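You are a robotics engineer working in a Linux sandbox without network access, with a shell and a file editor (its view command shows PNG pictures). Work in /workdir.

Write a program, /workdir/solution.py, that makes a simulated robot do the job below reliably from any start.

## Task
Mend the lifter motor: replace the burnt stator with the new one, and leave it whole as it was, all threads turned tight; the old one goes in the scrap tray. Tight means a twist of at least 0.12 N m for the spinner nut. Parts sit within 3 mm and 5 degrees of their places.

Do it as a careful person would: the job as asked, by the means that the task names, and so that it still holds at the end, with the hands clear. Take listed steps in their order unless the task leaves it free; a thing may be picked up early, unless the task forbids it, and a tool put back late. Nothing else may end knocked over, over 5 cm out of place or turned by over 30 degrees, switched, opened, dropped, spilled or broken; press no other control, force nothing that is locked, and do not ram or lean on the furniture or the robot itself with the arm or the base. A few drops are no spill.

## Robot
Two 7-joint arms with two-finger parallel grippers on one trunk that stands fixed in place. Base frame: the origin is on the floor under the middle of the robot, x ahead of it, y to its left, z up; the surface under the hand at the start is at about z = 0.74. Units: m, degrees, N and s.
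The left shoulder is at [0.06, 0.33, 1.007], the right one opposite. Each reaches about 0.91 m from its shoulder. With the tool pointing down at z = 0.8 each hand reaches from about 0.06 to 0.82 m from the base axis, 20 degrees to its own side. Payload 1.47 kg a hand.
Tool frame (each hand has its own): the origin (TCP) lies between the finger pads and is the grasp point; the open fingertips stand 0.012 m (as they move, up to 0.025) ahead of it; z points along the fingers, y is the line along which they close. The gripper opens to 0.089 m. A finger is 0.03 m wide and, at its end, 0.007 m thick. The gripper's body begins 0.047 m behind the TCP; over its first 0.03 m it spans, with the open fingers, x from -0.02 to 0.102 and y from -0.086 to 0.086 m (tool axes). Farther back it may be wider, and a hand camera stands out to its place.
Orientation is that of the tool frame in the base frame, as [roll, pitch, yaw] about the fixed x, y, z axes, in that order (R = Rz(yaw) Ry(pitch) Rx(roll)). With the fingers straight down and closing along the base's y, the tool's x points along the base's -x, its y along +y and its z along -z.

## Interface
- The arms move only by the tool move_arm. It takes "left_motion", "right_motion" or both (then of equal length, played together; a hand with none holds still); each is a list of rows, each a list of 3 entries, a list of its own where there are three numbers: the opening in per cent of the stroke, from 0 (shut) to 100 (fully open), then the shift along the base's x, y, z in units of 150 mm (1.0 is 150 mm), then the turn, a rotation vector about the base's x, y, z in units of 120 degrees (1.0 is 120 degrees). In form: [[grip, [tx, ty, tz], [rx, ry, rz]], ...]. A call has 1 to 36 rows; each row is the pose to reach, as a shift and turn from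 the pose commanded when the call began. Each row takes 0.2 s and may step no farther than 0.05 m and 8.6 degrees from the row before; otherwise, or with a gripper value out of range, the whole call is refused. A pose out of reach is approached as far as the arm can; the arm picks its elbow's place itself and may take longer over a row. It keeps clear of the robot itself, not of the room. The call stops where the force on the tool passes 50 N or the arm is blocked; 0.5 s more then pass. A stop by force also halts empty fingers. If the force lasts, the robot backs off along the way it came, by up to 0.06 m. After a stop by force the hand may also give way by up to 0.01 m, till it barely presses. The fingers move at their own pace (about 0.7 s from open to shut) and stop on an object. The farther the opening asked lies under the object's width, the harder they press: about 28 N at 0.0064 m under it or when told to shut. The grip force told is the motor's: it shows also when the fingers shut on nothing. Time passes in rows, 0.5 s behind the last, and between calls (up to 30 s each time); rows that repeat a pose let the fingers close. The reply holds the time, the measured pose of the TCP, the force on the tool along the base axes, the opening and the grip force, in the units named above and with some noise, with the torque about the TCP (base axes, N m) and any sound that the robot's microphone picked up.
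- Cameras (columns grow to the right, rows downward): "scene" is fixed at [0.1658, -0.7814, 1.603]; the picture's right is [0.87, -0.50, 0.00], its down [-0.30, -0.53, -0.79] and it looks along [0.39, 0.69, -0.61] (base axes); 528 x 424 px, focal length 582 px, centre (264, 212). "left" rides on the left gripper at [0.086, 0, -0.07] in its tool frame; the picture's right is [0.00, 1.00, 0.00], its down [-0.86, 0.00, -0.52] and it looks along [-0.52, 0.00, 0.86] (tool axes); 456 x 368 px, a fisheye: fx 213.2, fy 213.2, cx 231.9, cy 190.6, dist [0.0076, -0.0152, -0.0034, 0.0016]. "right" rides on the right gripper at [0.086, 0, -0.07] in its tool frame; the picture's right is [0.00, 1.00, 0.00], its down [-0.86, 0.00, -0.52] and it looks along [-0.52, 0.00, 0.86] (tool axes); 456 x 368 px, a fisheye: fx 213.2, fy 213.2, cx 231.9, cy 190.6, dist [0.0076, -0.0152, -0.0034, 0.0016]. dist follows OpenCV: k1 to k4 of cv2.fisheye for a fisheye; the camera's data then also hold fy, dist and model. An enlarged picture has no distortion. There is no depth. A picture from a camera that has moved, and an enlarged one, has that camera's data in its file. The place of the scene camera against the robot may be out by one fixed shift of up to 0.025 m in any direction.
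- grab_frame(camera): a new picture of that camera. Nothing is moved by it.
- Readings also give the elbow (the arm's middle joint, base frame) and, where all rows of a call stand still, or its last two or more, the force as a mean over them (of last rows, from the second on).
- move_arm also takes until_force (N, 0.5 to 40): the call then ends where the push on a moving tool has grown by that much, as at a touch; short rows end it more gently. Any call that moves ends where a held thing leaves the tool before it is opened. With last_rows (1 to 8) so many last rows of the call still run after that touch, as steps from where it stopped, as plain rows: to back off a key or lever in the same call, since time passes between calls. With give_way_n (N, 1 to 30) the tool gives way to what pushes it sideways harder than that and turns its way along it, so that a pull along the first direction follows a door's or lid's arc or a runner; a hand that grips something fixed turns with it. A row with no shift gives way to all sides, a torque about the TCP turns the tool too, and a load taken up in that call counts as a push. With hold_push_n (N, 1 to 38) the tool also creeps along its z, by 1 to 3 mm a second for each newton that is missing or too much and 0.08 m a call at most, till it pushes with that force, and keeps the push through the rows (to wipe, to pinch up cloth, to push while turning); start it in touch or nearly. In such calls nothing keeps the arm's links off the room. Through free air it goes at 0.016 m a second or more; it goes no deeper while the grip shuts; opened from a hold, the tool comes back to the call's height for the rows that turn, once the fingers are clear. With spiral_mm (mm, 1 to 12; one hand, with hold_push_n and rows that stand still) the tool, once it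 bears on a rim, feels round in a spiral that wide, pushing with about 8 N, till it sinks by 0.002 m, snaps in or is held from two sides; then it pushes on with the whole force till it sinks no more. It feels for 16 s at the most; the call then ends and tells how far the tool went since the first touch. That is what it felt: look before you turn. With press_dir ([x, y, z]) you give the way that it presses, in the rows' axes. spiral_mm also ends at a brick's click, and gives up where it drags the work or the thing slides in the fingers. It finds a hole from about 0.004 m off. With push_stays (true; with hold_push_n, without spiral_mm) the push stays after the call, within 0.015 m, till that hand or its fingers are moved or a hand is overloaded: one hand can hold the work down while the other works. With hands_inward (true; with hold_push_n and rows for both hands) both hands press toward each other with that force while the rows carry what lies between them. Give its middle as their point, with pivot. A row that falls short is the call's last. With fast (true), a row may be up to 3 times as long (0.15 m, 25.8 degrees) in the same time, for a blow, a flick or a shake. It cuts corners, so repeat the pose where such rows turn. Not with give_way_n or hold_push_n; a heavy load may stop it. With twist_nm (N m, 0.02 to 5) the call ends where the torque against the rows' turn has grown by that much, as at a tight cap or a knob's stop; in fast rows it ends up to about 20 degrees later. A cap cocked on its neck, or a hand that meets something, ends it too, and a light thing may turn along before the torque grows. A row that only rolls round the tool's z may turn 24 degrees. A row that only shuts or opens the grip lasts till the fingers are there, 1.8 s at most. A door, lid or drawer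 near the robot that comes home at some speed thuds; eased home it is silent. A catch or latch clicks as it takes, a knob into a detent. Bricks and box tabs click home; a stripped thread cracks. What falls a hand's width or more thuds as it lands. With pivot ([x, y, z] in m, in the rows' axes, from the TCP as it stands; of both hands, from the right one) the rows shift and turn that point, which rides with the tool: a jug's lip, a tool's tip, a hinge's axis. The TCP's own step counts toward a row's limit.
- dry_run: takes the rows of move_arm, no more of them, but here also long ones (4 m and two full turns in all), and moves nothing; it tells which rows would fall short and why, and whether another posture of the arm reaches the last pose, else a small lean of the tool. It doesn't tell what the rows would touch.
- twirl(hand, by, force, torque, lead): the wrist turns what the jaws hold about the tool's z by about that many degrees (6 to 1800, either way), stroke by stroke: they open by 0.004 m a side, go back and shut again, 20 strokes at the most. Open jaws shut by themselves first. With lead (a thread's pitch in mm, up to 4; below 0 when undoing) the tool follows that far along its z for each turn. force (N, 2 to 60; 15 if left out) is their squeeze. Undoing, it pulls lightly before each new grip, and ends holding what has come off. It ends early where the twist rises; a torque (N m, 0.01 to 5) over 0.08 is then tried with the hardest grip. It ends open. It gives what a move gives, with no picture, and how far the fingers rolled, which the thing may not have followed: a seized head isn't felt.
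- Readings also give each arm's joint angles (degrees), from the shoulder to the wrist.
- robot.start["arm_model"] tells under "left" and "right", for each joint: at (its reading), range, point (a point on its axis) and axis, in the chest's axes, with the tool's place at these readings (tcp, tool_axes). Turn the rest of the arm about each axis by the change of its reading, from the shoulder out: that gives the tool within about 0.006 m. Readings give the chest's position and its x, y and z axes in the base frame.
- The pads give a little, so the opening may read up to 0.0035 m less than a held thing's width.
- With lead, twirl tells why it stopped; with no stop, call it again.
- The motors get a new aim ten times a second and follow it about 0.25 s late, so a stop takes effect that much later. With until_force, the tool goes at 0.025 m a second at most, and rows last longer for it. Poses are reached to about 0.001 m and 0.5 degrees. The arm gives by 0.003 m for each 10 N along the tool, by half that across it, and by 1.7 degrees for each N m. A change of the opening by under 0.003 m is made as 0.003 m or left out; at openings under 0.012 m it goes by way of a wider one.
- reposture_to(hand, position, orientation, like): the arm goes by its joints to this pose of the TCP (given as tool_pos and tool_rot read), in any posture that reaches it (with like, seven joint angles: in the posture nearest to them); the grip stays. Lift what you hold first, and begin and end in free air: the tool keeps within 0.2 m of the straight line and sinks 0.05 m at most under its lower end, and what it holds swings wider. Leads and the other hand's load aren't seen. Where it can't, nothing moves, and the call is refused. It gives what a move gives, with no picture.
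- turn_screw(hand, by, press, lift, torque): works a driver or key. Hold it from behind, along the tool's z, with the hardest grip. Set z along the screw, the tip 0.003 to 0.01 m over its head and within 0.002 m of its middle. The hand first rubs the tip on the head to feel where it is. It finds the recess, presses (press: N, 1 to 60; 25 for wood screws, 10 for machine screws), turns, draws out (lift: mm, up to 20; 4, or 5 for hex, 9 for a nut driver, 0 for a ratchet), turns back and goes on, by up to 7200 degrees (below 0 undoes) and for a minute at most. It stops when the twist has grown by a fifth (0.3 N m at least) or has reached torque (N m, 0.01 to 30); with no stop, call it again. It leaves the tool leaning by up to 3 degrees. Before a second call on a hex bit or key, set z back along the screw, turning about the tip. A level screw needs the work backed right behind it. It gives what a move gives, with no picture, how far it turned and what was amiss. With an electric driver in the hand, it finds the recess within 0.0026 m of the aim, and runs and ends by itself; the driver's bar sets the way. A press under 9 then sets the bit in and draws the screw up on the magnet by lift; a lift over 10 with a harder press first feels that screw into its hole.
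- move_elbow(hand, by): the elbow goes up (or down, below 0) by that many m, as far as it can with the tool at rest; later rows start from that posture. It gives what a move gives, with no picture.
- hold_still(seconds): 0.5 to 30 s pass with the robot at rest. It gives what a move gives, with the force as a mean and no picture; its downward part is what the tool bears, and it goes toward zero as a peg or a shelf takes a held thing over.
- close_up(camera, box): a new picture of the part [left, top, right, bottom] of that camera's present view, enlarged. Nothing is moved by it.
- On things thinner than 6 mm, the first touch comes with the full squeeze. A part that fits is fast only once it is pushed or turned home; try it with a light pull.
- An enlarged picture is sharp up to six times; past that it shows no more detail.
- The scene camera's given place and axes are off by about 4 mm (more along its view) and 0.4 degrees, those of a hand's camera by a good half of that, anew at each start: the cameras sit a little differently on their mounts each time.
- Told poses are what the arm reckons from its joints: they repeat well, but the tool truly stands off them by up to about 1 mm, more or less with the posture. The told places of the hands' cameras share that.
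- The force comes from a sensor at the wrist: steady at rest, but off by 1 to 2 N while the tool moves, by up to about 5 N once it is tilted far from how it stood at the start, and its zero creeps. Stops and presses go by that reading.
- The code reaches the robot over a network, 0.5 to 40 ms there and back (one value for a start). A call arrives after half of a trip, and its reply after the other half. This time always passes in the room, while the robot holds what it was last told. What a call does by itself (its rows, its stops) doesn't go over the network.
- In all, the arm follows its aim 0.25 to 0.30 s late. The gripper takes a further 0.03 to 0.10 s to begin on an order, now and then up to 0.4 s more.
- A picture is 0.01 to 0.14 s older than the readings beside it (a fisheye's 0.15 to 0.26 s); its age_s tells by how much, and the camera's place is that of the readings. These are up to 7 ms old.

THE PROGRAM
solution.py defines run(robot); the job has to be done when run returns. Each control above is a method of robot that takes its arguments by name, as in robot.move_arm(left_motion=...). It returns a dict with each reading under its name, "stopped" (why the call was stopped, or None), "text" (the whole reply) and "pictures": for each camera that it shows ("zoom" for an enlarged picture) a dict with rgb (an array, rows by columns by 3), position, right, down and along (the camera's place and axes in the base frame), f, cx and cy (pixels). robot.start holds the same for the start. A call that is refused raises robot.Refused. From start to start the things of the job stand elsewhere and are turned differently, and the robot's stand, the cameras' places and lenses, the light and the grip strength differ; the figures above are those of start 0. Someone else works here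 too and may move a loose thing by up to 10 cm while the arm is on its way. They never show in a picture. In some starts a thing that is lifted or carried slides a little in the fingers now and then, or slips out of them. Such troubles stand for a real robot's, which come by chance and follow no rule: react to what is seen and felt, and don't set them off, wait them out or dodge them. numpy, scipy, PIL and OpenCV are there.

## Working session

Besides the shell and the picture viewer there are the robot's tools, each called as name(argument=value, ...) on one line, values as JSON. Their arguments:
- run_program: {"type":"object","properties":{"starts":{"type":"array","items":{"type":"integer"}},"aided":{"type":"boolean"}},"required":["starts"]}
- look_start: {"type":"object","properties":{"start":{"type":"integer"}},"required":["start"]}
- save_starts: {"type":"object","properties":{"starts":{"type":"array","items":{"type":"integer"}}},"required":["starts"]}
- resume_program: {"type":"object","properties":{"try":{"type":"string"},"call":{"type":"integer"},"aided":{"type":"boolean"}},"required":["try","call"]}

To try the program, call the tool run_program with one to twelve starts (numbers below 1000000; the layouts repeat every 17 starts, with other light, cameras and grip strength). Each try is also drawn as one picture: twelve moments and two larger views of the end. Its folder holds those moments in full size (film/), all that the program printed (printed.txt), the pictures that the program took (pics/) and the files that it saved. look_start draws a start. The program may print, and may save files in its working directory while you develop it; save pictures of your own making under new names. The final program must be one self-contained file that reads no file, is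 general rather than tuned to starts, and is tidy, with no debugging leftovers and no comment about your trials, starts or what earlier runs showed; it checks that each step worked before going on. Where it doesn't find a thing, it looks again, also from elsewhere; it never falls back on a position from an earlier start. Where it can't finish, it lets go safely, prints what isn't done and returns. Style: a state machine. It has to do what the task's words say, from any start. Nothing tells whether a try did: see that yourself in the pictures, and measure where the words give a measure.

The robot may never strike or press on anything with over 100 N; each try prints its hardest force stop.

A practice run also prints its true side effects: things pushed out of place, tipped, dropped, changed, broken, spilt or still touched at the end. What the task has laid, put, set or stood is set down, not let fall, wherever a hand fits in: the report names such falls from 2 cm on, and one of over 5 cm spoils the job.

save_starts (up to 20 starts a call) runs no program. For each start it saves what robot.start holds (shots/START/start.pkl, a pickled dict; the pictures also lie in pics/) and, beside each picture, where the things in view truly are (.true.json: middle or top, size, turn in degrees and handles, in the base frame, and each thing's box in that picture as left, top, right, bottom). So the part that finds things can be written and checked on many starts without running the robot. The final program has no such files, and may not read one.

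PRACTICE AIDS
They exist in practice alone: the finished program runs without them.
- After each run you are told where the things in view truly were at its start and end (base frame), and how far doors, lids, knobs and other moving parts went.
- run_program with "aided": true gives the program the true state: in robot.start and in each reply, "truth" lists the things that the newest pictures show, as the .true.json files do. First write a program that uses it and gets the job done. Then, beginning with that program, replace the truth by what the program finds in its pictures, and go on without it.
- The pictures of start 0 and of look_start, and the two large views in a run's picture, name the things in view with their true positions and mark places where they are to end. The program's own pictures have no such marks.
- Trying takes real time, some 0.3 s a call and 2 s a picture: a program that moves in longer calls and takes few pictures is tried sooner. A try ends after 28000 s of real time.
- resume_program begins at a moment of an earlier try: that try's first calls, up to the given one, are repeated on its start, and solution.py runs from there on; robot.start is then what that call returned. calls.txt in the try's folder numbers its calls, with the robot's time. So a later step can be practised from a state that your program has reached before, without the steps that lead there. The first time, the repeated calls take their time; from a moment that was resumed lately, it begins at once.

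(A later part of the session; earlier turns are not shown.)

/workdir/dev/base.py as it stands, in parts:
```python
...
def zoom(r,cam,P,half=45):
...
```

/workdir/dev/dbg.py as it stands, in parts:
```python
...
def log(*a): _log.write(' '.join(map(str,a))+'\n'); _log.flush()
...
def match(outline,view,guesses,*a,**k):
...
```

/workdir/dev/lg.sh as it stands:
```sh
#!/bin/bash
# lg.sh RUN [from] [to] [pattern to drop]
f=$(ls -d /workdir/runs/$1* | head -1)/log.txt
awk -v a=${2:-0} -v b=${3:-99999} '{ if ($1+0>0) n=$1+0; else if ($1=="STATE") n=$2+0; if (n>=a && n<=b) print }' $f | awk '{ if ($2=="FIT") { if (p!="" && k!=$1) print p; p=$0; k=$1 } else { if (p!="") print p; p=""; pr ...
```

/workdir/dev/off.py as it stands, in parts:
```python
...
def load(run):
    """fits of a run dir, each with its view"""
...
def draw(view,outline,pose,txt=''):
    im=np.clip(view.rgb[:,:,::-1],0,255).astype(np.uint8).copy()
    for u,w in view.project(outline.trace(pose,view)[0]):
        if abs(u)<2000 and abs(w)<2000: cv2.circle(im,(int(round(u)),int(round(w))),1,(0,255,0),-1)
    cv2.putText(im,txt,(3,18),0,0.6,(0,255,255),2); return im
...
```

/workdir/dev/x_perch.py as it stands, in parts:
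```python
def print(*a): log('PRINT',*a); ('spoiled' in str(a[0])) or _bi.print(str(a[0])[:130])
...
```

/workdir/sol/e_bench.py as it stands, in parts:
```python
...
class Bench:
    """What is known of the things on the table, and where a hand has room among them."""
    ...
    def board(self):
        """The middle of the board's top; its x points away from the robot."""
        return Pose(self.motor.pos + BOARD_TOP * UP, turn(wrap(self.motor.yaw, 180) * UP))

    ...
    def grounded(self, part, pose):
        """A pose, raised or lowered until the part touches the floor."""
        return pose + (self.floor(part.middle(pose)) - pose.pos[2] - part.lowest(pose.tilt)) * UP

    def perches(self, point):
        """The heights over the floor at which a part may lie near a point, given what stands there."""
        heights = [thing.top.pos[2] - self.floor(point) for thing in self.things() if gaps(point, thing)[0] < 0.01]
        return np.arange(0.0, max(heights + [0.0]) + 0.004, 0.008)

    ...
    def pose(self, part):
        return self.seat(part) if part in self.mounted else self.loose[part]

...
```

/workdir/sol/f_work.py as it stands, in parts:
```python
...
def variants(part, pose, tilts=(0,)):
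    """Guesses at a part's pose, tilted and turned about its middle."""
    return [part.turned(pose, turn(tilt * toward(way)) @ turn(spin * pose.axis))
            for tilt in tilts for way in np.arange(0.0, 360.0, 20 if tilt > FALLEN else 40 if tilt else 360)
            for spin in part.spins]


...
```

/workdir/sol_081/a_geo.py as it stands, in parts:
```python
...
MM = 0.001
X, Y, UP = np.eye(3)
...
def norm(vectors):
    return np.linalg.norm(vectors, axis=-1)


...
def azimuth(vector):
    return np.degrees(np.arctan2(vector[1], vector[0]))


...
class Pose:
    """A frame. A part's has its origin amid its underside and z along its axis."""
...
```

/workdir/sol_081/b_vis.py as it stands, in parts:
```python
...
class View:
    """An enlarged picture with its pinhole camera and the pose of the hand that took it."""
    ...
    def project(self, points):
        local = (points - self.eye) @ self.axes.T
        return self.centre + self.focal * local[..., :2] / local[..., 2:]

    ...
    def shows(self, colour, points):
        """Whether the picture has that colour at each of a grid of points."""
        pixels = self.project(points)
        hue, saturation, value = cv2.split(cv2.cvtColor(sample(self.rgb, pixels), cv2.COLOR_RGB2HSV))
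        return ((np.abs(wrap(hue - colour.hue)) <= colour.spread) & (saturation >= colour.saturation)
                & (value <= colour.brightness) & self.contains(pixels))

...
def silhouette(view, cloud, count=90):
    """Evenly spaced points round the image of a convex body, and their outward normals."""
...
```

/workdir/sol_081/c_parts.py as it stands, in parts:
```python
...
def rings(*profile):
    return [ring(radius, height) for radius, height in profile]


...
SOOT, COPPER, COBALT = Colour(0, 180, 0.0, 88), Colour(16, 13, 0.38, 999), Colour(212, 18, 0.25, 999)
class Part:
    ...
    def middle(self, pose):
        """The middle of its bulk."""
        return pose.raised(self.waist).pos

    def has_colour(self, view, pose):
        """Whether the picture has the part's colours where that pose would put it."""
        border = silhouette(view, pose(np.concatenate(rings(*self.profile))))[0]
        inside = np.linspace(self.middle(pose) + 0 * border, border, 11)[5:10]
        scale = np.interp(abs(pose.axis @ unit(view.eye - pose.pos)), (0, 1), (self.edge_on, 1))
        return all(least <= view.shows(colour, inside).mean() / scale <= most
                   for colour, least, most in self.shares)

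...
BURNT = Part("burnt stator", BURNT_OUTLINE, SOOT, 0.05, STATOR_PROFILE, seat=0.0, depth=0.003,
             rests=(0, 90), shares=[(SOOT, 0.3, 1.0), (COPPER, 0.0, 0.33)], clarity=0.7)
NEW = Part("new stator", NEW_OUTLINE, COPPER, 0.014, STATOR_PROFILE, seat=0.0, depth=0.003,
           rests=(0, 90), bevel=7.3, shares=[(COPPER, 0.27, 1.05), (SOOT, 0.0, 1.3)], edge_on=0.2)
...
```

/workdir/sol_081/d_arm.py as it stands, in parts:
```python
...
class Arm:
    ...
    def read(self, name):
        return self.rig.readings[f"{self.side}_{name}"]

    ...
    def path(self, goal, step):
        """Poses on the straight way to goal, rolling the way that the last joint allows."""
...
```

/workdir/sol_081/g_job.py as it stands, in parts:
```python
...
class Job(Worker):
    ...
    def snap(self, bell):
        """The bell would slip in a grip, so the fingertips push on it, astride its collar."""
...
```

```bash
cd /workdir && cat > dev/t_perch.py <<'EOF'
exec(open('dev/off.py').read())
out=[];keep=[]
for run,lo in (('086_start0',220),('086_start2',230),('086_start4',150),('086_start12',160)):
    fits=load(run)
    k=0
    for f in fits:
        if f['by']!='<genexpr>' or 'stator' not in f['name']: continue
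        o=f['truth'].get(f['name'])
        if not o or o['centre'][2]<0.79 or f['n']>520: continue
        v=f['view']; uv=v.project(np.array(o['centre']))
        if norm(uv-228)>110: continue
        part=BURNT if 'burnt' in f['name'] else NEW
        e=(part.middle(f['P'])-o['centre'])/MM
        keep.append((run,f['n'],f['name'],f['pic'],f['eye'],f['tool'],o))
        border = silhouette(v, f['P'](np.concatenate(rings(*part.profile))))[0]
        inside = np.linspace(part.middle(f['P']) + 0 * border, border, 11)[5:10]
        print(run,f['n'],f['name'],'sup %.2f tilt %.0f az %.0f'%(f['sup'],f['P'].tilt,azimuth(f['P'].axis)),'err',e.round(1),'tt',o['tilt'],'col',[round(float(v.shows(c,inside).mean()),2) for c,_,_ in part.shares],part.has_colour(v,f['P']))
        if f['n']>lo and k<3 and run in('086_start0','086_start2'): k+=1; out.append(cv2.resize(draw(v,part.outline,f['P'],'%d %.2f'%(f['n'],f['sup'])),(400,400)))
pickle.dump(keep,open('dev/perch.pkl','wb'))
out+=[0*out[0]]*(-len(out)%3)
cv2.imwrite('m.png',np.vstack([np.hstack(out[i:i+3]) for i in range(0,len(out),3)]))
EOF
python dev/t_perch.py
```

```text
086_start0 153 burnt stator sup 0.82 tilt 20 az -167 err [0.4 0.5 0.1] tt 20 col [0.62, 0.0] True
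086_start0 156 burnt stator sup 0.77 tilt 20 az -170 err [-0.2  0.4 -0. ] tt 20 col [0.98, 0.06] True
086_start0 159 burnt stator sup 0.77 tilt 19 az -170 err [-0.3  0.6 -0.1] tt 20 col [0.98, 0.04] True
086_start0 225 burnt stator sup 0.46 tilt 90 az 152 err [  8.3  -5.1 -16.3] tt 48 col [0.55, 0.0] True
086_start0 309 burnt stator sup 0.50 tilt 89 az -10 err [ 10.   -3.2 -16.6] tt 48 col [0.58, 0.0] True
086_start0 397 burnt stator sup 0.49 tilt 38 az -34 err [ 1.9 -0.6 -7.2] tt 48 col [0.47, 0.0] True
086_start0 481 burnt stator sup 0.48 tilt 41 az -20 err [ 1.2 -2.   3.4] tt 48 col [0.45, 0.0] True
086_start2 151 burnt stator sup 0.83 tilt 49 az -168 err [ 0.4 -0.3  0.4] tt 49 col [0.77, 0.0] True
086_start2 155 burnt stator sup 0.78 tilt 49 az -167 err [0.1 0.3 0.3] tt 49 col [0.96, 0.05] True
086_start2 158 burnt stator sup 0.71 tilt 49 az -168 err [0.3 0.4 0.8] tt 49 col [0.75, 0.03] True
086_start2 203 burnt stator sup 0.89 tilt 49 az -123 err [ 0.1 -0.3  0.5] tt 49 col [0.76, 0.0] True
086_start2 207 burnt stator sup 0.74 tilt 49 az -123 err [-0.2  0.6  0.9] tt 49 col [1.0, 0.02] True
086_start2 210 burnt stator sup 0.74 tilt 49 az -123 err [-0.4  0.7  0.7] tt 49 col [0.71, 0.01] True
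086_start2 253 burnt stator sup 0.44 tilt 92 az 130 err [  9.5  -7.7 -26.2] tt 48 col [0.8, 0.0] True
086_start2 321 burnt stator sup 0.43 tilt 90 az -35 err [  5.3 -15.1 -24.5] tt 48 col [0.62, 0.0] True
086_start2 391 burnt stator sup 0.48 tilt 89 az 149 err [  8.5  -8.2 -18.2] tt 48 col [0.64, 0.0] True
086_start2 463 burnt stator sup 0.47 tilt 92 az 150 err [ 7.  -5.3 -4.2] tt 48 col [0.65, 0.0] True
086_start4 160 burnt stator sup 0.79 tilt 48 az 178 err [ 0.2 -0.4 -0.5] tt 48 col [0.76, 0.0] True
086_start4 215 burnt stator sup 0.79 tilt 48 az 178 err [ 0.4 -0.5 -0.1] tt 48 col [0.71, 0.0] True
086_start4 218 burnt stator sup 0.78 tilt 48 az 178 err [ 0.4 -0.4  0. ] tt 48 col [0.67, 0.0] True
086_start4 262 burnt stator sup 0.85 tilt 48 az -161 err [-0.4  0.1  0.5] tt 48 col [0.74, 0.0] True
086_start4 266 burnt stator sup 0.71 tilt 48 az -161 err [-0.9  0.6 -0.8] tt 48 col [0.75, 0.0] True
086_start4 269 burnt stator sup 0.71 tilt 48 az -161 err [-1.   0.9 -0.6] tt 48 col [0.68, 0.01] True
086_start12 167 burnt stator sup 0.81 tilt 19 az 103 err [1.7 1.2 0.9] tt 19 col [0.48, 0.01] True
086_start12 169 burnt stator sup 0.80 tilt 18 az 101 err [1.  2.  0.1] tt 19 col [0.66, 0.13] True
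086_start12 172 burnt stator sup 0.79 tilt 19 az 101 err [0.8 1.9 0.1] tt 19 col [0.73, 0.15] True
086_start12 259 new stator sup 0.88 tilt 50 az -129 err [1.5 0.9 1.4] tt 49 col [0.47, 0.12] True
086_start12 263 new stator sup 0.75 tilt 50 az -128 err [0.4 0.5 2. ] tt 49 col [0.31, 0.11] True
086_start12 266 new stator sup 0.77 tilt 50 az -128 err [0.5 0.5 2.1] tt 49 col [0.3, 0.1] True
086_start12 364 new stator sup 0.89 tilt 49 az 103 err [1.4 1.1 1.1] tt 49 col [0.52, 0.33] True
086_start12 367 new stator sup 0.86 tilt 49 az 103 err [0.5 0.7 1.3] tt 49 col [0.35, 0.12] True
086_start12 370 new stator sup 0.87 tilt 49 az 103 err [0.8 0.6 1.5] tt 49 col [0.35, 0.14] True
086_start12 417 new stator sup 0.89 tilt 48 az -44 err [1.2 0.8 1. ] tt 48 col [0.52, 0.31] True
086_start12 420 new stator sup 0.89 tilt 48 az -44 err [ 0.4  0.9 -0.3] tt 48 col [0.74, 0.19] True
086_start12 423 new stator sup 0.90 tilt 48 az -43 err [0.4 1.  0.1] tt 48 col [0.72, 0.21] True
```

View /workdir/m.png

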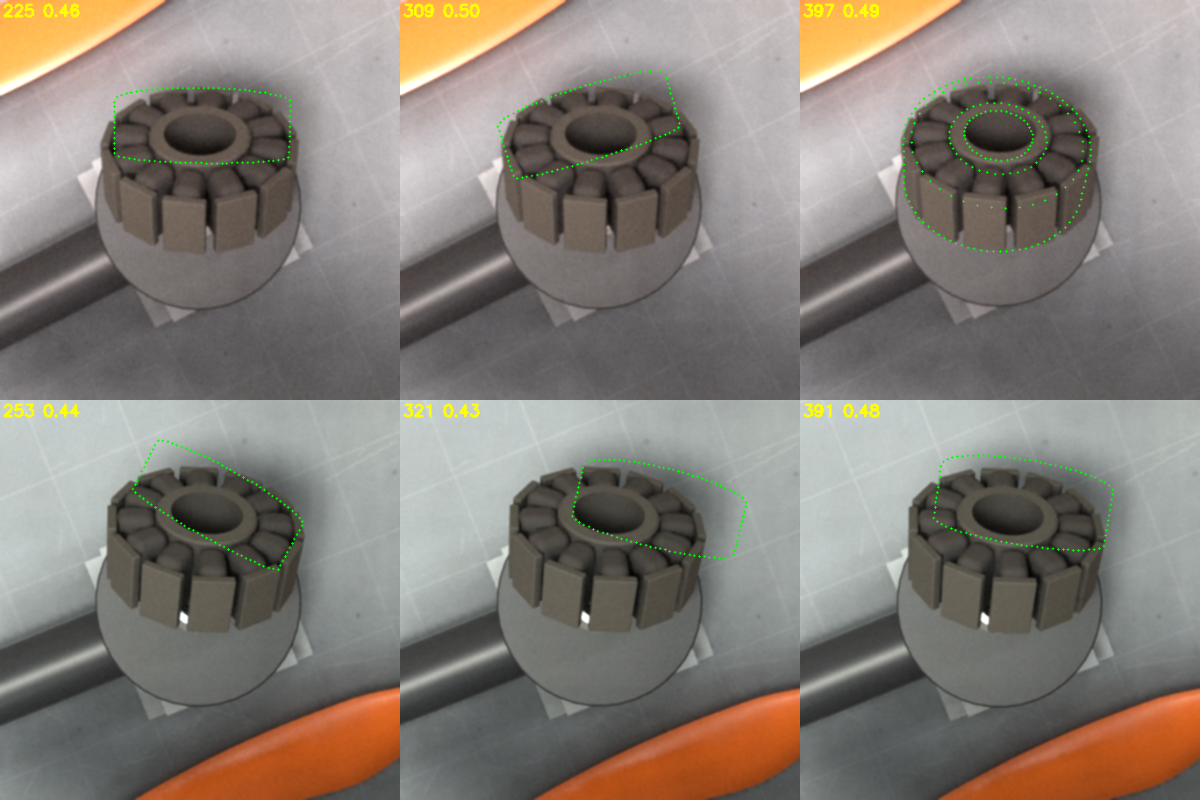

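```bash
cd /workdir && cat > dev/t_perch2.py <<'EOF'
exec(open('dev/off.py').read())
import time
keep=pickle.load(open('dev/perch.pkl','rb'))
M={'086_start0':(0.64,0.03),'086_start2':(0.69,0.08)}
for run,n,name,p,eye,tool,o in keep:
    if run not in M or n<215: continue
    p=dict(p); p['rgb']=cv2.imdecode(p['rgb'],1); v=View(p,eye,Pose(*tool))
    b=Bench(); b.mounted=[]; b.motor=Pose((*M[run],0.778)); part=BURNT
    t=time.process_time(); res=[]
    G=[b.grounded(part,g)+r*UP for r in b.perches(b.board().pos) for g in variants(part,b.board(),(0,18,36,54,90))]
    F=[match(part.outline,v,list(g),0.02,np.array([0.003,0.003,0.005,8,8,0])) for _,g in itertools.groupby(G,lambda g:round(g.tilt))]
    F.sort(key=lambda f:-f.support)
    print(run,n,len(G),'%.1fs'%(time.process_time()-t),[('%.2f'%f.support,round(f.pose.tilt),float(norm(part.middle(f.pose)-o['centre']).round(4))) for f in F[:4]])
EOF
python dev/t_perch2.py; W=150 dev/lg.sh 086_start12 174 196 'grip<' | tail -14
```

```text
086_start0 225 330 4.5s [('0.86', 48, 0.0014), ('0.86', 48, 0.0017), ('0.86', 48, 0.0016), ('0.46', 90, 0.009)]
086_start0 309 330 4.2s [('0.91', 48, 0.0016), ('0.90', 48, 0.0018), ('0.90', 48, 0.0015), ('0.47', 90, 0.0098)]
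086_start0 397 330 4.4s [('0.89', 48, 0.0014), ('0.87', 48, 0.0014), ('0.87', 48, 0.0016), ('0.46', 90, 0.0273)]
086_start0 481 330 4.2s [('0.86', 48, 0.0015), ('0.86', 48, 0.0016), ('0.86', 48, 0.0014), ('0.48', 89, 0.0203)]
086_start2 253 330 4.5s [('0.91', 48, 0.0016), ('0.90', 48, 0.0014), ('0.89', 48, 0.0012), ('0.45', 52, 0.0125)]
086_start2 321 330 4.2s [('0.92', 48, 0.0017), ('0.90', 48, 0.0015), ('0.89', 48, 0.0013), ('0.46', 53, 0.0124)]
086_start2 391 330 4.3s [('0.91', 48, 0.0016), ('0.90', 48, 0.0013), ('0.90', 48, 0.0014), ('0.45', 51, 0.0107)]
086_start2 463 330 4.3s [('0.91', 48, 0.0016), ('0.91', 48, 0.0014), ('0.90', 48, 0.0012), ('0.89', 48, 0.001)]
STATE 184 SCRAP burnt stator t 484.3
 PLAN burnt stator (21.1, 'right', 'head', 30, 'lean', 0, 'off', 0, 'turn', 45.0)
 185 move<travel<travel L 8 [0.4798, 0.36, 0.9999] [180.0, -14.8, 0.0] J7 27.7 E1.25 F [-0.72, 0.02, -0.04] g 0.0889 
 186 move<travel<reach R 13 [0.5402, -0.0405, 0.8428] [-179.7, 1.0, 30.5] J7 1.4 E1.25 F [0.52, 0.0, -0.14] g 0.0448 
 187 FIT <genexpr> burnt stator 0.90 [ 0.5396 -0.0407 0.7537] tilt 0.2 yaw -14.7 moved [-1.1 -0.3 -0.3] err [-0.4 0.3 -0.3] tt 0 yaw -112.0
 188 move<reach<take R 4 [0.5399, -0.0406, 0.8437] [-179.7, 1.1, 23.9] J7 7.4 E1.25 F [0.31, -0.32, -0.2] g 0.0448 
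 189 feel<lower<reach R 12 [0.5396, -0.0407, 0.811] [-179.7, 1.1, 23.9] J7 7.6 E1.24 F [0.36, -0.16, -0.28] g 0.0448 {'uf': 6} 
 190 FIT <genexpr> burnt stator 0.85 [ 0.5396 -0.0412 0.7539] tilt 0.3 yaw -21.4 moved [ 0.1 -0.4 0.5] err [-0.4 -0.3 -0.1] tt 0 yaw -112.0
 191 move<reach<take R 4 [0.5393, -0.0414, 0.8109] [-179.7, 1.1, 23.4] J7 7.9 E1.24 F [0.39, -0.08, -0.15] g 0.0448 
 192 feel<reach<take R 15 [0.5396, -0.0412, 0.7807] [-179.7, 1.1, 23.4] J7 8.1 E1.23 F [0.63, -0.44, -0.04] g 0.0448 {'uf': 4} 
 194 move<lift<take R 5 [0.5393, -0.0412, 0.8434] [-179.7, 1.1, 23.5] J7 8.0 E1.25 F [0.08, -0.42, -0.31] g 0.0336 
 195 FIT measure_hold burnt stator 0.68 [ 0.5394 -0.0413 0.8164] tilt 0.5 yaw -21.5 moved [0.5 0.2 0.5] err [ 0.4 -0.4 -0.6] tt 0 yaw -112.0
 HOLD burnt stator True 0.64*/0.65 0.64*/0.68 shift [-0.1 -0. 0. ] turn 0.0 err [-0.2 -0.3 -1. ] tt 0
 196 move<travel<spoil R 8 [0.6255, 0.1075, 0.8429] [-179.7, 1.1, 23.5] J7 14.5 E1.05 F [0.2, -0.2, -0.5] g 0.0336 
```

```bash
cd /workdir && W=200 dev/lg.sh 086_start12 259 282 'grip<|FIT' | grep -B3 -A1 PRINT | cut -c1-170; cat > dev/t_col.py <<'EOF'
exec(open('dev/off.py').read())
import os,re,collections
D=collections.defaultdict(list)
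for d in sorted(glob.glob('/workdir/runs/0[5-8]*')):
    if not os.path.exists(d+'/dbg.pkl'): continue
    try: snap,fits=pickle.load(open(d+'/dbg.pkl','rb'))
    except Exception: continue
    if not snap or 0 not in snap: continue
    last=snap[max(snap)]
    calls=[int(l.split()[0]) for l in open(d+'/calls.txt') if 'close_up' in l]
    P=dict(zip(calls,sorted(glob.glob(d+'/pics/*zoom.png'),key=lambda f:int(os.path.basename(f).split('_')[0]))))
    for l in open(d+'/log.txt'):
        m=re.match(r'\s*(\d+) SEAT (new|burnt) stator True',l)
        if not m or int(m[1]) not in P: continue
        n=int(m[1]); s=snap[min([k for k in snap if k>=n],default=max(snap))]
        fn=P[n]; p=json.load(open(fn[:-3]+'json')); p['rgb']=cv2.imread(fn)[:,:,::-1]
        v=View(p,np.array(p['position']),None,s['arms'][p.get('camera','left')=='right' or 'right' in str(p.get('of',''))].get('balance',1.0))
        part=NEW if m[2]=='new' else BURNT
        f=match(part.outline,v,[Pose(*s['motor'])],0.008,np.array([0.003,0.003,0.003,0,0,0]))
        border = silhouette(v, f.pose(np.concatenate(rings(*part.profile))))[0]
        inside = np.linspace(part.middle(f.pose) + 0 * border, border, 11)[5:10]
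        D[m[2]].append((v.shows(COPPER,inside).mean(),v.shows(SOOT,inside).mean(),NEW.has_colour(v,f.pose),BURNT.has_colour(v,f.pose),f.support))
for k,v in D.items():
    v=np.array(v,float); print(k,len(v),'copper',np.percentile(v[:,0],[0,10,50,100]).round(2),'soot',np.percentile(v[:,1],[0,10,50,100]).round(2),'asNEW',v[:,2].sum(),'asBURNT',v[:,3].sum())
    print(v[np.argsort(v[:,0])][[0,1,-2,-1]].round(2))
EOF
python dev/t_col.py
```

```text
 270 move<lift<take R 8 [0.624, 0.1092, 0.8566] [-179.9, -20.6, 51.7] J7 -22.1 E1.19 F [0.42, -0.47, -0.64] g 0.0336 
 271 move<travel<set_down R 14 [0.6011, 0.1557, 0.8519] [-179.7, -3.5, 92.4] J7 -51.1 E1.04 F [0.3, -0.4, -0.8] g 0.0336 
 272 move<travel<set_down R 18 [0.6003, 0.1563, 0.8515] [180.0, -3.2, 93.3] J7 -51.8 E1.04 F [0.2, -0.1, -0.5] g 0.0336 
PRINT Setback while trying to stand the new stator up: the right arm fell short of its goal.
 273 move<relax<relax R 7 [0.598, 0.1548, 0.8753] [179.9, -3.3, 93.3] J7 -51.7 E1.06 F [0.4, -0.6, -0.6] g 0.0336 
new 37 copper [0.01 0.62 0.7  0.77] soot [0.24 0.26 0.31 0.89] asNEW 36.0 asBURNT 1.0
[[0.01 0.89 0.   1.   0.87]
 [0.61 0.3  1.   0.   0.9 ]
 [0.74 0.27 1.   0.   0.88]
 [0.77 0.27 1.   0.   0.91]]
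burnt 4 copper [0.   0.   0.02 0.08] soot [0.87 0.87 0.89 0.97] asNEW 0.0 asBURNT 4.0
[[0.   0.91 0.   1.   0.62]
 [0.01 0.88 0.   1.   0.73]
 [0.04 0.87 0.   1.   0.74]
 [0.08 0.97 0.   1.   0.73]]
```

```bash
cd /workdir && ls sol && wc -l sol/*.py && cat sol/f_work.py
```

```text
a_geo.py
b_vis.py
c_parts.py
d_arm.py
e_bench.py
f_work.py
g_job.py
  131 sol/a_geo.py
  263 sol/b_vis.py
  145 sol/c_parts.py
  223 sol/d_arm.py
  365 sol/e_bench.py
  473 sol/f_work.py
  358 sol/g_job.py
 1958 total

# ----------------------------------------------------------------------------- the worker

# A part in a hand; pose is in the tool's frame, stance and thin are as in a plan.
Hold = namedtuple("Hold", "arm part pose stance thin")

SEARCH_POINTS = np.array([(0, 0, 0), (0, -0.17, 0), (0, 0.17, 0), (-0.17, 0, 0), (0, -0.32, 0),
                          (0, 0.32, 0), (-0.17, -0.25, 0), (-0.17, 0.25, 0)])
WORK_AREA = Pose((0.66, 0.05, 0.75))
LIKELY, SURE = 0.75, 1.0  # the support of a sighting, over the part's clarity


def variants(part, pose, tilts=(0,)):
    """Guesses at a part's pose, tilted and turned about its middle."""
    return [part.turned(pose, turn(tilt * toward(way)) @ turn(spin * pose.axis))
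            for tilt in tilts for way in np.arange(0.0, 360.0, 20 if tilt > FALLEN else 40 if tilt else 360)
            for spin in part.spins]


def likeliest(fits, margin):
    """The first of some fits, the simplest, that is within margin of the best one."""
    best = max(fit.support for fit in fits)
    return next(fit for fit in fits if fit.support >= best - margin)


class Worker:
    """Looks for parts, takes them up and lays them down."""

    def __init__(self, robot):
        self.rig = Rig(robot)
        self.arms = [Arm(self.rig, side) for side in ("left", "right")]
        self.bench = Bench()
        self.hold = None
        self.helper = None
        self.tare = 0.0

    # --- moving

    def nearest(self, point):
        return min(self.arms, key=lambda arm: norm(point - arm.shoulder))

    def above(self, pose):
        return self.bench.above(pose) if self.bench.motor else pose

    def travel(self, arm, goal):
        """Take a hand over everything to above goal, once the other one is out of the way."""
        for other in self.arms:
            if other not in (arm, self.helper) and goal is not arm.home:
                self.travel(other, other.home)
        arm.move(self.above(arm.aim))
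        arm.move(self.above(goal))

    def lower(self, arm, goal):
        """Come down to goal, where nothing should be."""
        stopped = arm.feel(goal, 6, step=4 * MM)
        if stopped:
            raise Trouble(f"on its way down, the {arm.side} arm {stopped}")

    # --- looking

    def calibrate(self, arm):
        """Show a camera its fingers, against one background after another."""
        for pose in (arm.home, arm.home + 0.06 * X, arm.home + 0.12 * X):
            self.travel(arm, pose)
            if arm.calibrate():
                return
        raise Trouble(f"the {arm.side} camera does not see its fingers")

    def hover(self, point, height, arm=None):
        """Bring a camera to look down on a point; tells its arm."""
        arm = arm or self.nearest(point)
        heading = arm.outward(point)
        vantage = Pose(point + height * (UP - 0.57 * toward(heading)), tool_rot(heading, 25))
        vantage += max(0.4 - (vantage.pos - arm.shoulder) @ toward(heading), 0.0) * toward(heading)
        while arm.slack(self.above(vantage)) < 0.02:
            vantage += -0.01 * toward(heading)
        arm.opening = STROKE
        self.travel(arm, vantage)
        return arm

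    def overlook(self, point, arm=None):
        """A wide view of the table about a point."""
        return self.hover(point, 0.23, arm).look(point, 0.45)

    def approach_motor(self):
        """Bring a hand over the motor, which its camera then sees aslant; tells its arm."""
        seat = self.bench.seat(NUT)
        arm = self.nearest(seat.pos)
        arm.opening = STROKE
        self.travel(arm, Pose(seat.pos + 0.05 * UP, tool_rot(arm.outward(seat.pos))))
        return arm

    def balance_colours(self, arm):
        """Take the camera's colour cast from the grey board."""
        board = self.bench.board()
        view = self.overlook(board.pos, arm)
        grid = itertools.product(*np.linspace(-0.9 * BOARD_HALF, 0.9 * BOARD_HALF, 15).T, [0.0])
        arm.balance = arm.balance * view.balance(board(list(grid)))

    def sight(self, arm, part, guesses, radius):
        """Measure a loose part that may lie within radius of one of the guesses; tells how sure that is."""
        if guesses[0].tilt > INVERTED:
            pose, certainty = self.sight(arm, part, [part.flipped(guess) for guess in guesses], radius)
            return part.flipped(pose), certainty
        size = part.length if part is TRAY else np.hypot(part.width, part.height)
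        view = arm.look(guesses[0].raised(part.height / 2).pos, size + 2 * radius + 0.01)
        spin = 8 if part in (BELL, TRAY) else 0
        spread = np.array([0.003, 0.003, 0.005, 8, 8, spin])
        free = max((match(part.outline, view, list(group), radius, spread)
                    for _, group in itertools.groupby(guesses, lambda guess: round(guess.tilt))),
                   key=lambda fit: fit.support)
        level = part.at_rest(free.pose)
        middle, height = part.middle(level), part.middle(self.bench.grounded(part, level))[2]
        grounded = level + (view.hit(view.project(middle), height) - middle)
        swing = 8 if level.tilt > FALLEN else spin
        fits = [refine(part.outline, [view], pose, np.array([0.003, 0.003, rise, 0, 0, swing]), np.eye(3))
                for pose, rise in ((grounded, 0.0002), (level, 0.004))]
        fits.append(free)
        pose = likeliest(fits[:1] + [fit for fit in fits if not self.bench.sunk(part, fit.pose)], 0.08).pose
        certainty = part.has_colour(view, pose) * max(fit.support for fit in fits) / part.clarity
        if pose.tilt > FALLEN:
            certainty *= 0.88  # a side view has few edges, so other things match it more easily
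        elif part in (NEW, BURNT):
            pose = teeth(view, pose)
        elif part is PROPELLER and certainty > LIKELY:
            pose = self.blades(arm, pose)
        return pose, certainty

    def inverted(self, arm, part, pose):
        """Whether a flat part shows the bevel of its underside."""
        if not part.bevel or pose.tilt > FALLEN:
            return False
        bevel = Outline([rim(part.bevel, part.height / MM, ANY, count=60)])
        view = arm.look(pose.raised(part.height).pos, 0.04)
        return refine(bevel, [view], pose, np.array([0.0001] * 2 + [0] * 4), spans=(3, 3)).support > 0.2

    def blades(self, arm, hub):
        """The propeller's pose, turned by the least angle that puts its tips on its x axis."""
        middle = PROPELLER.middle(hub)
        tips = bearing(arm.look(middle, 0.24), PROPELLER.colour, middle, (0.07, 0.097), 180)
        return Pose(hub.pos, turn(wrap(tips - hub.yaw, 180) * UP) @ hub.rot)

    def on_edge(self, arm, rough):
        """A propeller whose hub shows no face may stand on edge; tells its pose and how sure that is."""
        middle = PROPELLER.middle(rough) + 0.005 * UP
        view = arm.look(middle, 0.24)
        strips = patches(view, PROPELLER, middle[2], self.bench.things())
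        if not strips:
            return rough, 0.0
        cover = view.shows(PROPELLER.colour, strips[0](np.linspace(-0.09 * X, 0.09 * X, 40))[None]).mean()
        return (strips[0] @ Pose((0, 0, 0), turn(90 * X))).raised(-PROPELLER.waist), 0.85 * cover

    def candidates(self, view, part, any_colour):
        """Rough poses of what may be the part: near the board, and no picture on the leaflet."""
        bench, board = self.bench, self.bench.board()
        ignore = bench.things() if any_colour else bench.lookalikes(part)
        for pose in patches(view, part, board.pos[2] + part.waist, ignore, any_colour):
            ahead, aside, _ = board.inverse()(pose.pos) / [*BOARD_HALF, 1.0]
            if -2.3 < ahead < 1.1 and abs(aside) < 2.0:
                middle = view.hit(view.project(pose.pos), bench.floor(pose.pos) + part.waist)
                yield Pose(middle, pose.rot).raised(-part.waist)

    def sightings(self, part, last_seen):
        """Look where the part was last; then fly over the table for its colour, or else its size."""
        tried = []
        if last_seen:
            yield self.identify(part, Pose(part.middle(last_seen), last_seen.upright().rot).raised(-part.waist))
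        for count, point in enumerate(self.bench.board()(SEARCH_POINTS)):
            view = self.overlook(point)
            for any_colour in False, True:
                fresh = (rough for rough in self.candidates(view, part, any_colour)
                         if all(norm(rough.pos - place) > 0.008 for place in tried))
                for rough in itertools.islice(fresh, 3):
                    tried.append(rough.pos)
                    yield self.identify(part, rough)
            if count == 0 and part is not TRAY:  # on the motor itself it may not stand out
                yield self.identify(part, self.bench.board())

    def identify(self, part, rough):
        """Look closely at what may be the part, in any posture; tells its pose and how sure that is."""
        arm = self.hover(rough.pos, 0.13 if part is TRAY else 0.1)
        tilts = (0, 18, 36) + part.rests[1:]
        guesses = [self.bench.grounded(part, guess) + rise * UP
                   for rise in ([0.0] if part is TRAY else self.bench.perches(rough.pos))
                   for guess in variants(part, rough, tilts)]
        pose, certainty = self.sight(arm, part, guesses, 0.02)
        if part is PROPELLER and certainty < LIKELY:
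            return self.on_edge(arm, rough)
        return part.flipped(pose) if certainty > LIKELY and self.inverted(arm, part, pose) else pose, certainty

    def find(self, part):
        """Search for a part: on the motor, if it could have fallen there, and then on the table."""
        bench = self.bench
        last_seen = bench.loose.get(part)
        bench.forget(part)
        fits_next = part in OLD_BUILD[len(bench.mounted):][:1] + NEW_BUILD[len(bench.mounted):][:1]
        if fits_next and self.measure_seat(self.approach_motor(), part):
            return
        found, best = None, LIKELY
        for pose, certainty in self.sightings(part, last_seen):
            if certainty > best:
                found, best = pose, certainty
            if best > SURE:
                break
        if found is None:
            raise Trouble(f"the {part.name} is nowhere to be seen")
        bench.loose[part] = found

    def strays(self):
        """Look the board over; tells the parts that are no longer where they were."""
        view = self.overlook(self.bench.board().pos)

        def is_there(part, pose):
            middle = part.middle(pose)
            roughs = patches(view, part, middle[2], any_colour=part is NEW and FALLEN < pose.tilt < INVERTED)
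            return any(norm((rough.pos - middle)[:2]) < 0.015 for rough in roughs)

        return [part for part, pose in self.bench.loose.items() if not is_there(part, pose)]

    def find_motor(self):
        """Search for the bell; the board under it and the boom's dark end give the motor's yaw."""
        for point in WORK_AREA(SEARCH_POINTS):
            arm = self.nearest(point)
            for rough in patches(self.overlook(point), BELL, point[2] + 0.045)[:3]:
                guesses = variants(BELL, Pose(rough.pos - 0.015 * UP))
                spread = np.array([0.003, 0.003, 0.004, 0, 0, 8])
                bell = match(BELL_OUTLINE, arm.look(rough.pos, 0.11), guesses, 0.028, spread)
                if bell.support < 0.3:
                    continue
                seat = bell.pose.raised(-BELL.seat).pos
                view = self.overlook(seat + BOARD_TOP * UP)
                guesses = [Pose(seat, turn(yaw * UP)) for yaw in range(0, 180, 6)]
                board = match(BOARD_OUTLINE, view, guesses, 0.008, np.array([0.003] * 3 + [0, 0, 8]))
                if board.support > 0.25:
                    ends = [Pose(seat, turn(flip * UP) @ board.pose.rot) for flip in (0, 180)]
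                    dark = ring(0.008, 0.0)[None] + 0.125 * Y
                    self.bench.motor = max(ends, key=lambda end: view.shows(SOOT, end(dark)).sum())
                    return
        raise Trouble("the motor is nowhere to be seen")

    def measure_motor(self, arm):
        """Measure the motor's axis by the best mark that it now shows."""
        bench = self.bench
        part = next((part for part in (BELL, NEW, BURNT) if part in bench.mounted), None)
        outline, guesses = POST_OUTLINE, [bench.motor]
        if part:
            outline, guesses = part.outline, variants(part, bench.seat(part))
        view = arm.look(bench.motor.pos + 0.015 * UP, 0.075)
        spread = np.array([0.003, 0.003, 0.003, 1, 1, 8 if part is BELL else 0])
        levels = [guess.raised(rise) for guess in guesses for rise in np.arange(-6, 7, 3) * MM]
        level = match(outline, view, levels, 0.012, spread * [1, 1, 0.07, 1, 1, 1], tries=6)
        pose, support = likeliest([match(outline, view, guesses, 0.012, spread),  # may take one rim for another
                                   refine(outline, [view], level.pose, spread, spans=(4, 3, 3))], 0.1)
        if support < 0.3:
            raise Trouble("the motor is not where it was")
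        bench.motor = Pose(pose.raised(-part.seat if part else 0.0).pos, bench.motor.rot)
        if part:
            bench.yaws[part] = (pose if part is BELL else teeth(view, pose)).yaw - bench.motor.yaw

    def measure_seat(self, arm, part):
        """See whether a part is on the motor's axis: on its seat, or stuck above it."""
        bench = self.bench
        bench.forget(part)
        seat = bench.motor @ Pose(part.seat * UP, turn(bench.yaws[part] * UP))
        view = arm.look(seat.raised(part.height / 2 + 0.003).pos, np.hypot(part.width, part.height) + 0.03)
        spread = np.array([0.0003, 0.0003, 0.003, 0, 0, 8 if part is BELL else 0])
        pose, support = max((refine(part.outline, [view], guess.raised(rise), spread)
                             for guess in variants(part, seat) for rise in np.arange(0, 13, 1.5) * MM),
                            key=lambda fit: fit.support)
        rise = pose.pos[2] - seat.pos[2]
        if support < 0.42 or rise < -0.0025:
            return False
        if part is PROPELLER:
            pose = self.blades(arm, pose)
        if part is NUT:
            bench.slackness = rise
        bench.yaws[part] = pose.yaw - bench.motor.yaw
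        if rise < {NUT: 0.009, BELL: 0.005}.get(part, 0.0025):
            bench.mounted.append(part)
        else:
            bench.loose[part] = pose
        return True

    def measure(self, arm, part):
        """Measure a part that the hand is about to take, or to lay something in."""
        bench = self.bench
        expected = bench.pose(part)
        if part in bench.mounted:
            self.measure_motor(arm)
            if part is PROPELLER:
                bench.yaws[part] = self.blades(arm, bench.seat(part)).yaw - bench.motor.yaw
            if part is NUT and not self.measure_seat(arm, part):
                raise Trouble("the nut is not on the shaft")
            return bench.seat(part)
        if part is PROPELLER and FALLEN < expected.tilt < INVERTED:
            return expected
        tilts = (0, 12) if expected.tilt > FALLEN else (0,)  # one side view leaves the tilt in doubt
        pose, certainty = self.sight(arm, part, variants(part, expected, tilts), 0.012)
        if certainty < LIKELY and not bench.in_view(part, arm.pose(arm.mount.pos)):
            return expected
        if certainty < LIKELY:
            bench.forget(part)
            raise Trouble(f"the {part.name} is no longer where it was")
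        if expected.tilt > FALLEN:  # a planned grip is not to roll round with it
            pose = Pose(pose.pos, align(expected.axis, pose.axis) @ expected.rot)
        bench.loose[part] = pose
        return pose

    def measure_hold(self):
        """Measure how the part sits in the fingers, where it may have slid down or turned."""
        self.check_hold()
        arm, part, pose = self.hold[:3]
        view = arm.look((arm.pose @ pose).raised(part.height / 2).pos + -0.004 * UP,
                        np.hypot(part.width, part.height) + 0.025)
        level = turn(heading_of(view.tool.rot) * UP)
        guesses = [view.tool @ pose + -sag * UP for sag in np.arange(0, 13, 1.5) * MM]
        spin = 3 if part is BELL else 0
        firm, sagged, turned = np.array([(0.002, 0.0003, 0, 0, 0, spin), (0.0005, 0.0003, 0.002, 0, 0, spin),
                                         (0.003, 0.001, 0.002, 0, 6, spin)])
        pitched = [part.turned(guess, turn(pitch * level[:, 1]))
                   for guess in guesses[::2] for pitch in (0, -10, 10)]
        slid = max((refine(part.outline, [view], guess, sagged, level) for guess in guesses),
                   key=lambda fit: fit.support)
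        fit = likeliest([refine(part.outline, [view], guesses[0], firm, level), slid], 0.07)
        fit = likeliest([fit, match(part.outline, view, pitched, 0.006, turned, level)], 0.15)
        if fit.support > 0.4:
            self.hold = self.hold._replace(pose=view.tool.inverse() @ fit.pose)
        return fit.support > 0.4

    # --- handling

    def aim_at(self, part, plan):
        """Measure a part; tells the tool pose for the planned grip, if that still holds good."""
        tool = self.measure(plan.arm, part) @ plan.grip
        if self.bench.room(part, tool) < 0.5 * MM or norm(turn_of(tool.rot @ plan.arm.aim.rot.T)) > 20:
            raise Trouble(f"the {part.name} lies otherwise than it seemed")
        return tool

    def reach(self, part, plan):
        """Bring the open fingers to both sides of a part."""
        arm = plan.arm
        tool = self.bench.pose(part) @ plan.grip
        self.bench.missed[part].append(heading_of(tool.rot))
        arm.opening = part.width + FINGER_PLAY
        self.travel(arm, tool + 0.035 * UP)
        self.tare = arm.load
        tool = self.aim_at(part, plan)
        way = unit(UP - tool.rot[2, 1] * tool.rot[:, 1])
        arm.move(tool + way * (arm.aim.pos[2] - tool.pos[2]) / way[2])
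        if part in self.bench.loose and self.bench.in_view(part, tool(arm.mount.pos) + 0.03 * way):
            self.lower(arm, tool + 0.03 * way)
            tool = self.aim_at(part, plan)
            arm.move(tool + 0.03 * way)
        if arm.feel(tool, 4, step=2.5 * MM) and (arm.pose.pos - tool.pos) @ way > 2.5 * MM:
            raise Trouble(f"the fingers did not get down beside the {part.name}")
        self.bench.missed[part].pop()

    def grasp(self, part, plan):
        """Shut the fingers on a part."""
        arm = plan.arm
        arm.grip(0.0)
        if not (plan.thin or arm.holds(part.width)):
            self.bench.loose.pop(part, None)
            self.bench.missed[part].append(heading_of(arm.aim.rot))
            raise Trouble(f"the fingers did not get hold of the {part.name}")
        self.bench.missed[part].clear()
        return Hold(arm, part, plan.grip.inverse(), plan.stance, plan.thin)

    def snagged(self, arm, part):
        """Whether the motor hangs on a gripped part; it is then let down again."""
        if not arm.holds(part.width) or arm.load - self.tare < 1.2:
            return False
        arm.feel(arm.aim + -0.03 * UP, 4)
        return True

    def lift(self, hold):
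        """Lift a gripped part clear of where it was."""
        arm, part = hold[:2]
        threaded = norm((self.bench.pose(part).pos - self.bench.motor.pos)[:2]) < 0.01
        clear = self.above(arm.aim)
        self.bench.forget(part)
        self.hold = hold
        if threaded:
            arm.feel(arm.aim + 0.008 * UP, 8, step=4 * MM)
            if self.snagged(arm, part):
                self.hold = None
                raise Trouble(f"the motor came up with the {part.name}")
        self.check_hold()
        arm.move(clear, step=0.008 if threaded else 0.04)
        self.check_hold()

    def choose(self, part, arms, styles):
        plan = self.bench.plan(part, arms, styles)
        if plan is None:
            raise Trouble(f"no hand has room to take the {part.name}")
        return plan

    def take(self, part, plan):
        self.reach(part, plan)
        self.lift(self.grasp(part, plan))

    def check_hold(self):
        arm, part = self.hold[:2]
        if not (self.hold.thin or arm.holds(part.width)):
            self.hold = None
            raise Trouble(f"the {part.name} slipped out of the fingers")

    def tool_for(self, target):
        """The tool pose that has the held part at target."""
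        return target @ self.hold.pose.inverse()

    def stand_back(self, target, back, aside):
        """Hover off target, so that the camera sees it past the held part."""
        arm, tool = self.hold.arm, self.tool_for(target)
        side = tool.rot[:, 1] * np.sign(tool.rot[:, 1] @ (arm.shoulder - tool.pos))
        self.travel(arm, tool + (aside * side - back * toward(heading_of(tool.rot))))

    def release(self):
        """Open the fingers; tells where the part was left."""
        arm, part, pose = self.hold[:3]
        left = arm.pose @ pose
        self.hold = None
        arm.grip(part.width + FINGER_PLAY)
        return left

    def set_down(self, target):
        """Lower the held part until it is felt to stand on something, and let it go."""
        arm, part = self.hold[:2]
        self.travel(arm, self.tool_for(target))
        self.lower(arm, self.tool_for(target) + 0.022 * UP)
        if self.hold.thin:
            return self.tip_over(target)
        if target.tilt < FALLEN:
            self.measure_hold()
        touched = arm.feel(self.tool_for(target) + -0.01 * UP, 3)
        self.check_hold()
        if not touched or arm.pose.pos[2] > self.tool_for(target).pos[2] + 0.012:
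            raise Trouble(f"the {part.name} did not come down where it should")
        left = self.release()
        self.bench.loose[part] = left if target.tilt > INVERTED else part.at_rest(left)
        arm.move(self.above(arm.aim))

    def tip_over(self, target):
        """Stand the propeller on edge, and tip it over to the side to which the hand leans."""
        arm, tool = self.hold.arm, self.tool_for(target)
        way = toward(heading_of(tool.rot) + np.copysign(90, tool.rot[2, 1]))
        arm.feel(tool + -0.012 * UP, 3)
        self.hold = None
        arm.grip(arm.gap + 0.012)
        for goal in tool, tool + 0.025 * way:
            arm.feel(goal, 4, step=2 * MM)
        arm.move(self.above(arm.aim))
        self.bench.loose[PROPELLER] = face_up(target) + TIPPING_WAY * way
        self.find(PROPELLER)

    def park(self):
        """Lay the held part on a free place of the board."""
        bench, part = self.bench, self.hold.part
        bound_for = bench.loose.get(TRAY, bench.motor) if part is BURNT else bench.motor
        spots = bench.spots(part, self.nearest(bound_for.pos))
        for batch in np.array_split(np.array(spots[::2], object), len(spots) // 12 + 1):
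            options = [bench.best_turn(self.hold, spot) for spot in batch]
            cost, target = min(options, key=lambda option: option[0], default=(np.inf, None))
            if np.isfinite(cost):
                return self.set_down(target)
        raise Trouble(f"there is no room to lay the {part.name} down")

    def let_down(self):
        """The last resort: lower the held part where it is until it touches, and let it go."""
        arm = self.hold.arm
        arm.feel(Pose([*arm.aim.pos[:2], self.bench.floor(arm.aim.pos)], arm.aim.rot), 3, step=4 * MM)
        self.release()
        arm.move(self.above(arm.aim))
```

```bash
cd /workdir && cat dev/x_perch.py && cat dev/build.py && cat dev/ed.py
```

```text
def print(*a): log('PRINT',*a); ('spoiled' in str(a[0])) or _bi.print(str(a[0])[:130])
def _EXPERIMENT(j):
    rng=np.random.default_rng(int(abs(j.arms[0].pose.pos[0])*1e5)); left=Counter({p:2 for p in OLD_BUILD+[NEW]}); left[BURNT]=left[NEW]=3
    def spoil():
        arm,part=j.hold[:2]; left[part]-=1; b=j.bench
        j.measure_hold()
        seat=Pose(b.seat(part).pos,(arm.aim@j.hold.pose).upright().rot); off=rng.uniform(1.5,4.5 if part.width<0.03 else 6)*MM*toward(rng.uniform(0,360))
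        goal=j.tool_for(seat)+off+(b.top()-seat.pos[2]+0.004)*UP
        j.travel(arm,goal); arm.feel(goal,3,step=0.003); j.release(); arm.move(j.above(arm.aim)); arm.look(seat.pos,0.2)
        o=_T[_TN[part.name]]; log('SPOIL',part.name,'off %.1f'%(norm(off)/MM),'lies at',np.round((o['centre']-seat.raised(part.height/2).pos)/MM),'tilt',o['tilt'])
        j.attempts.clear(); raise Trouble('spoiled')
    so=j.slide_on; sb=j.stand_back
    def slide_on():
        if left[j.hold.part]>0: spoil()
        so()
    def stand_back(*a):
        if j.hold.part is BURNT and left[BURNT]>0: spoil()
        sb(*a)
    j.slide_on=slide_on; j.stand_back=stand_back
    j.run()
# build.py [clean] | [RUN N] [exp.py]
import sys,glob,pickle,base64
s=''.join(open(f).read() for f in sorted(glob.glob('/workdir/sol/?_*.py')))
a=sys.argv[1:]
if a!=['clean']:
    s+=open('/workdir/dev/dbg.py').read()
    if a and not a[0].endswith('.py'):
        snap=pickle.load(open(glob.glob('/workdir/runs/%s*/dbg.pkl'%a[0])[0],'rb'))[0][int(a[1])]
        s+='_RESUME=%r\n'%base64.b64encode(pickle.dumps(snap))
    if a and a[-1].endswith('.py'): s+=open(a[-1]).read()
open('/workdir/solution.py','w').write(s); compile(s,'s','exec'); print(len(s.split('\n')),'lines')
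def sub(f,a,b):
    f=[g for g in __import__('glob').glob('/workdir/sol/%s_*.py'%f)][0] if len(f)==1 else f
    s=open(f).read(); assert s.count(a)==1,(f,a,s.count(a)); open(f,'w').write(s.replace(a,b))
def between(f,a,b,new):
    f=[g for g in __import__('glob').glob('/workdir/sol/%s_*.py'%f)][0]
    s=open(f).read(); assert s.count(a)==1,(a,s.count(a)); i=s.index(a); j=s.index(b,i) if b else len(s); open(f,'w').write(s[:i]+new+s[j:])
```

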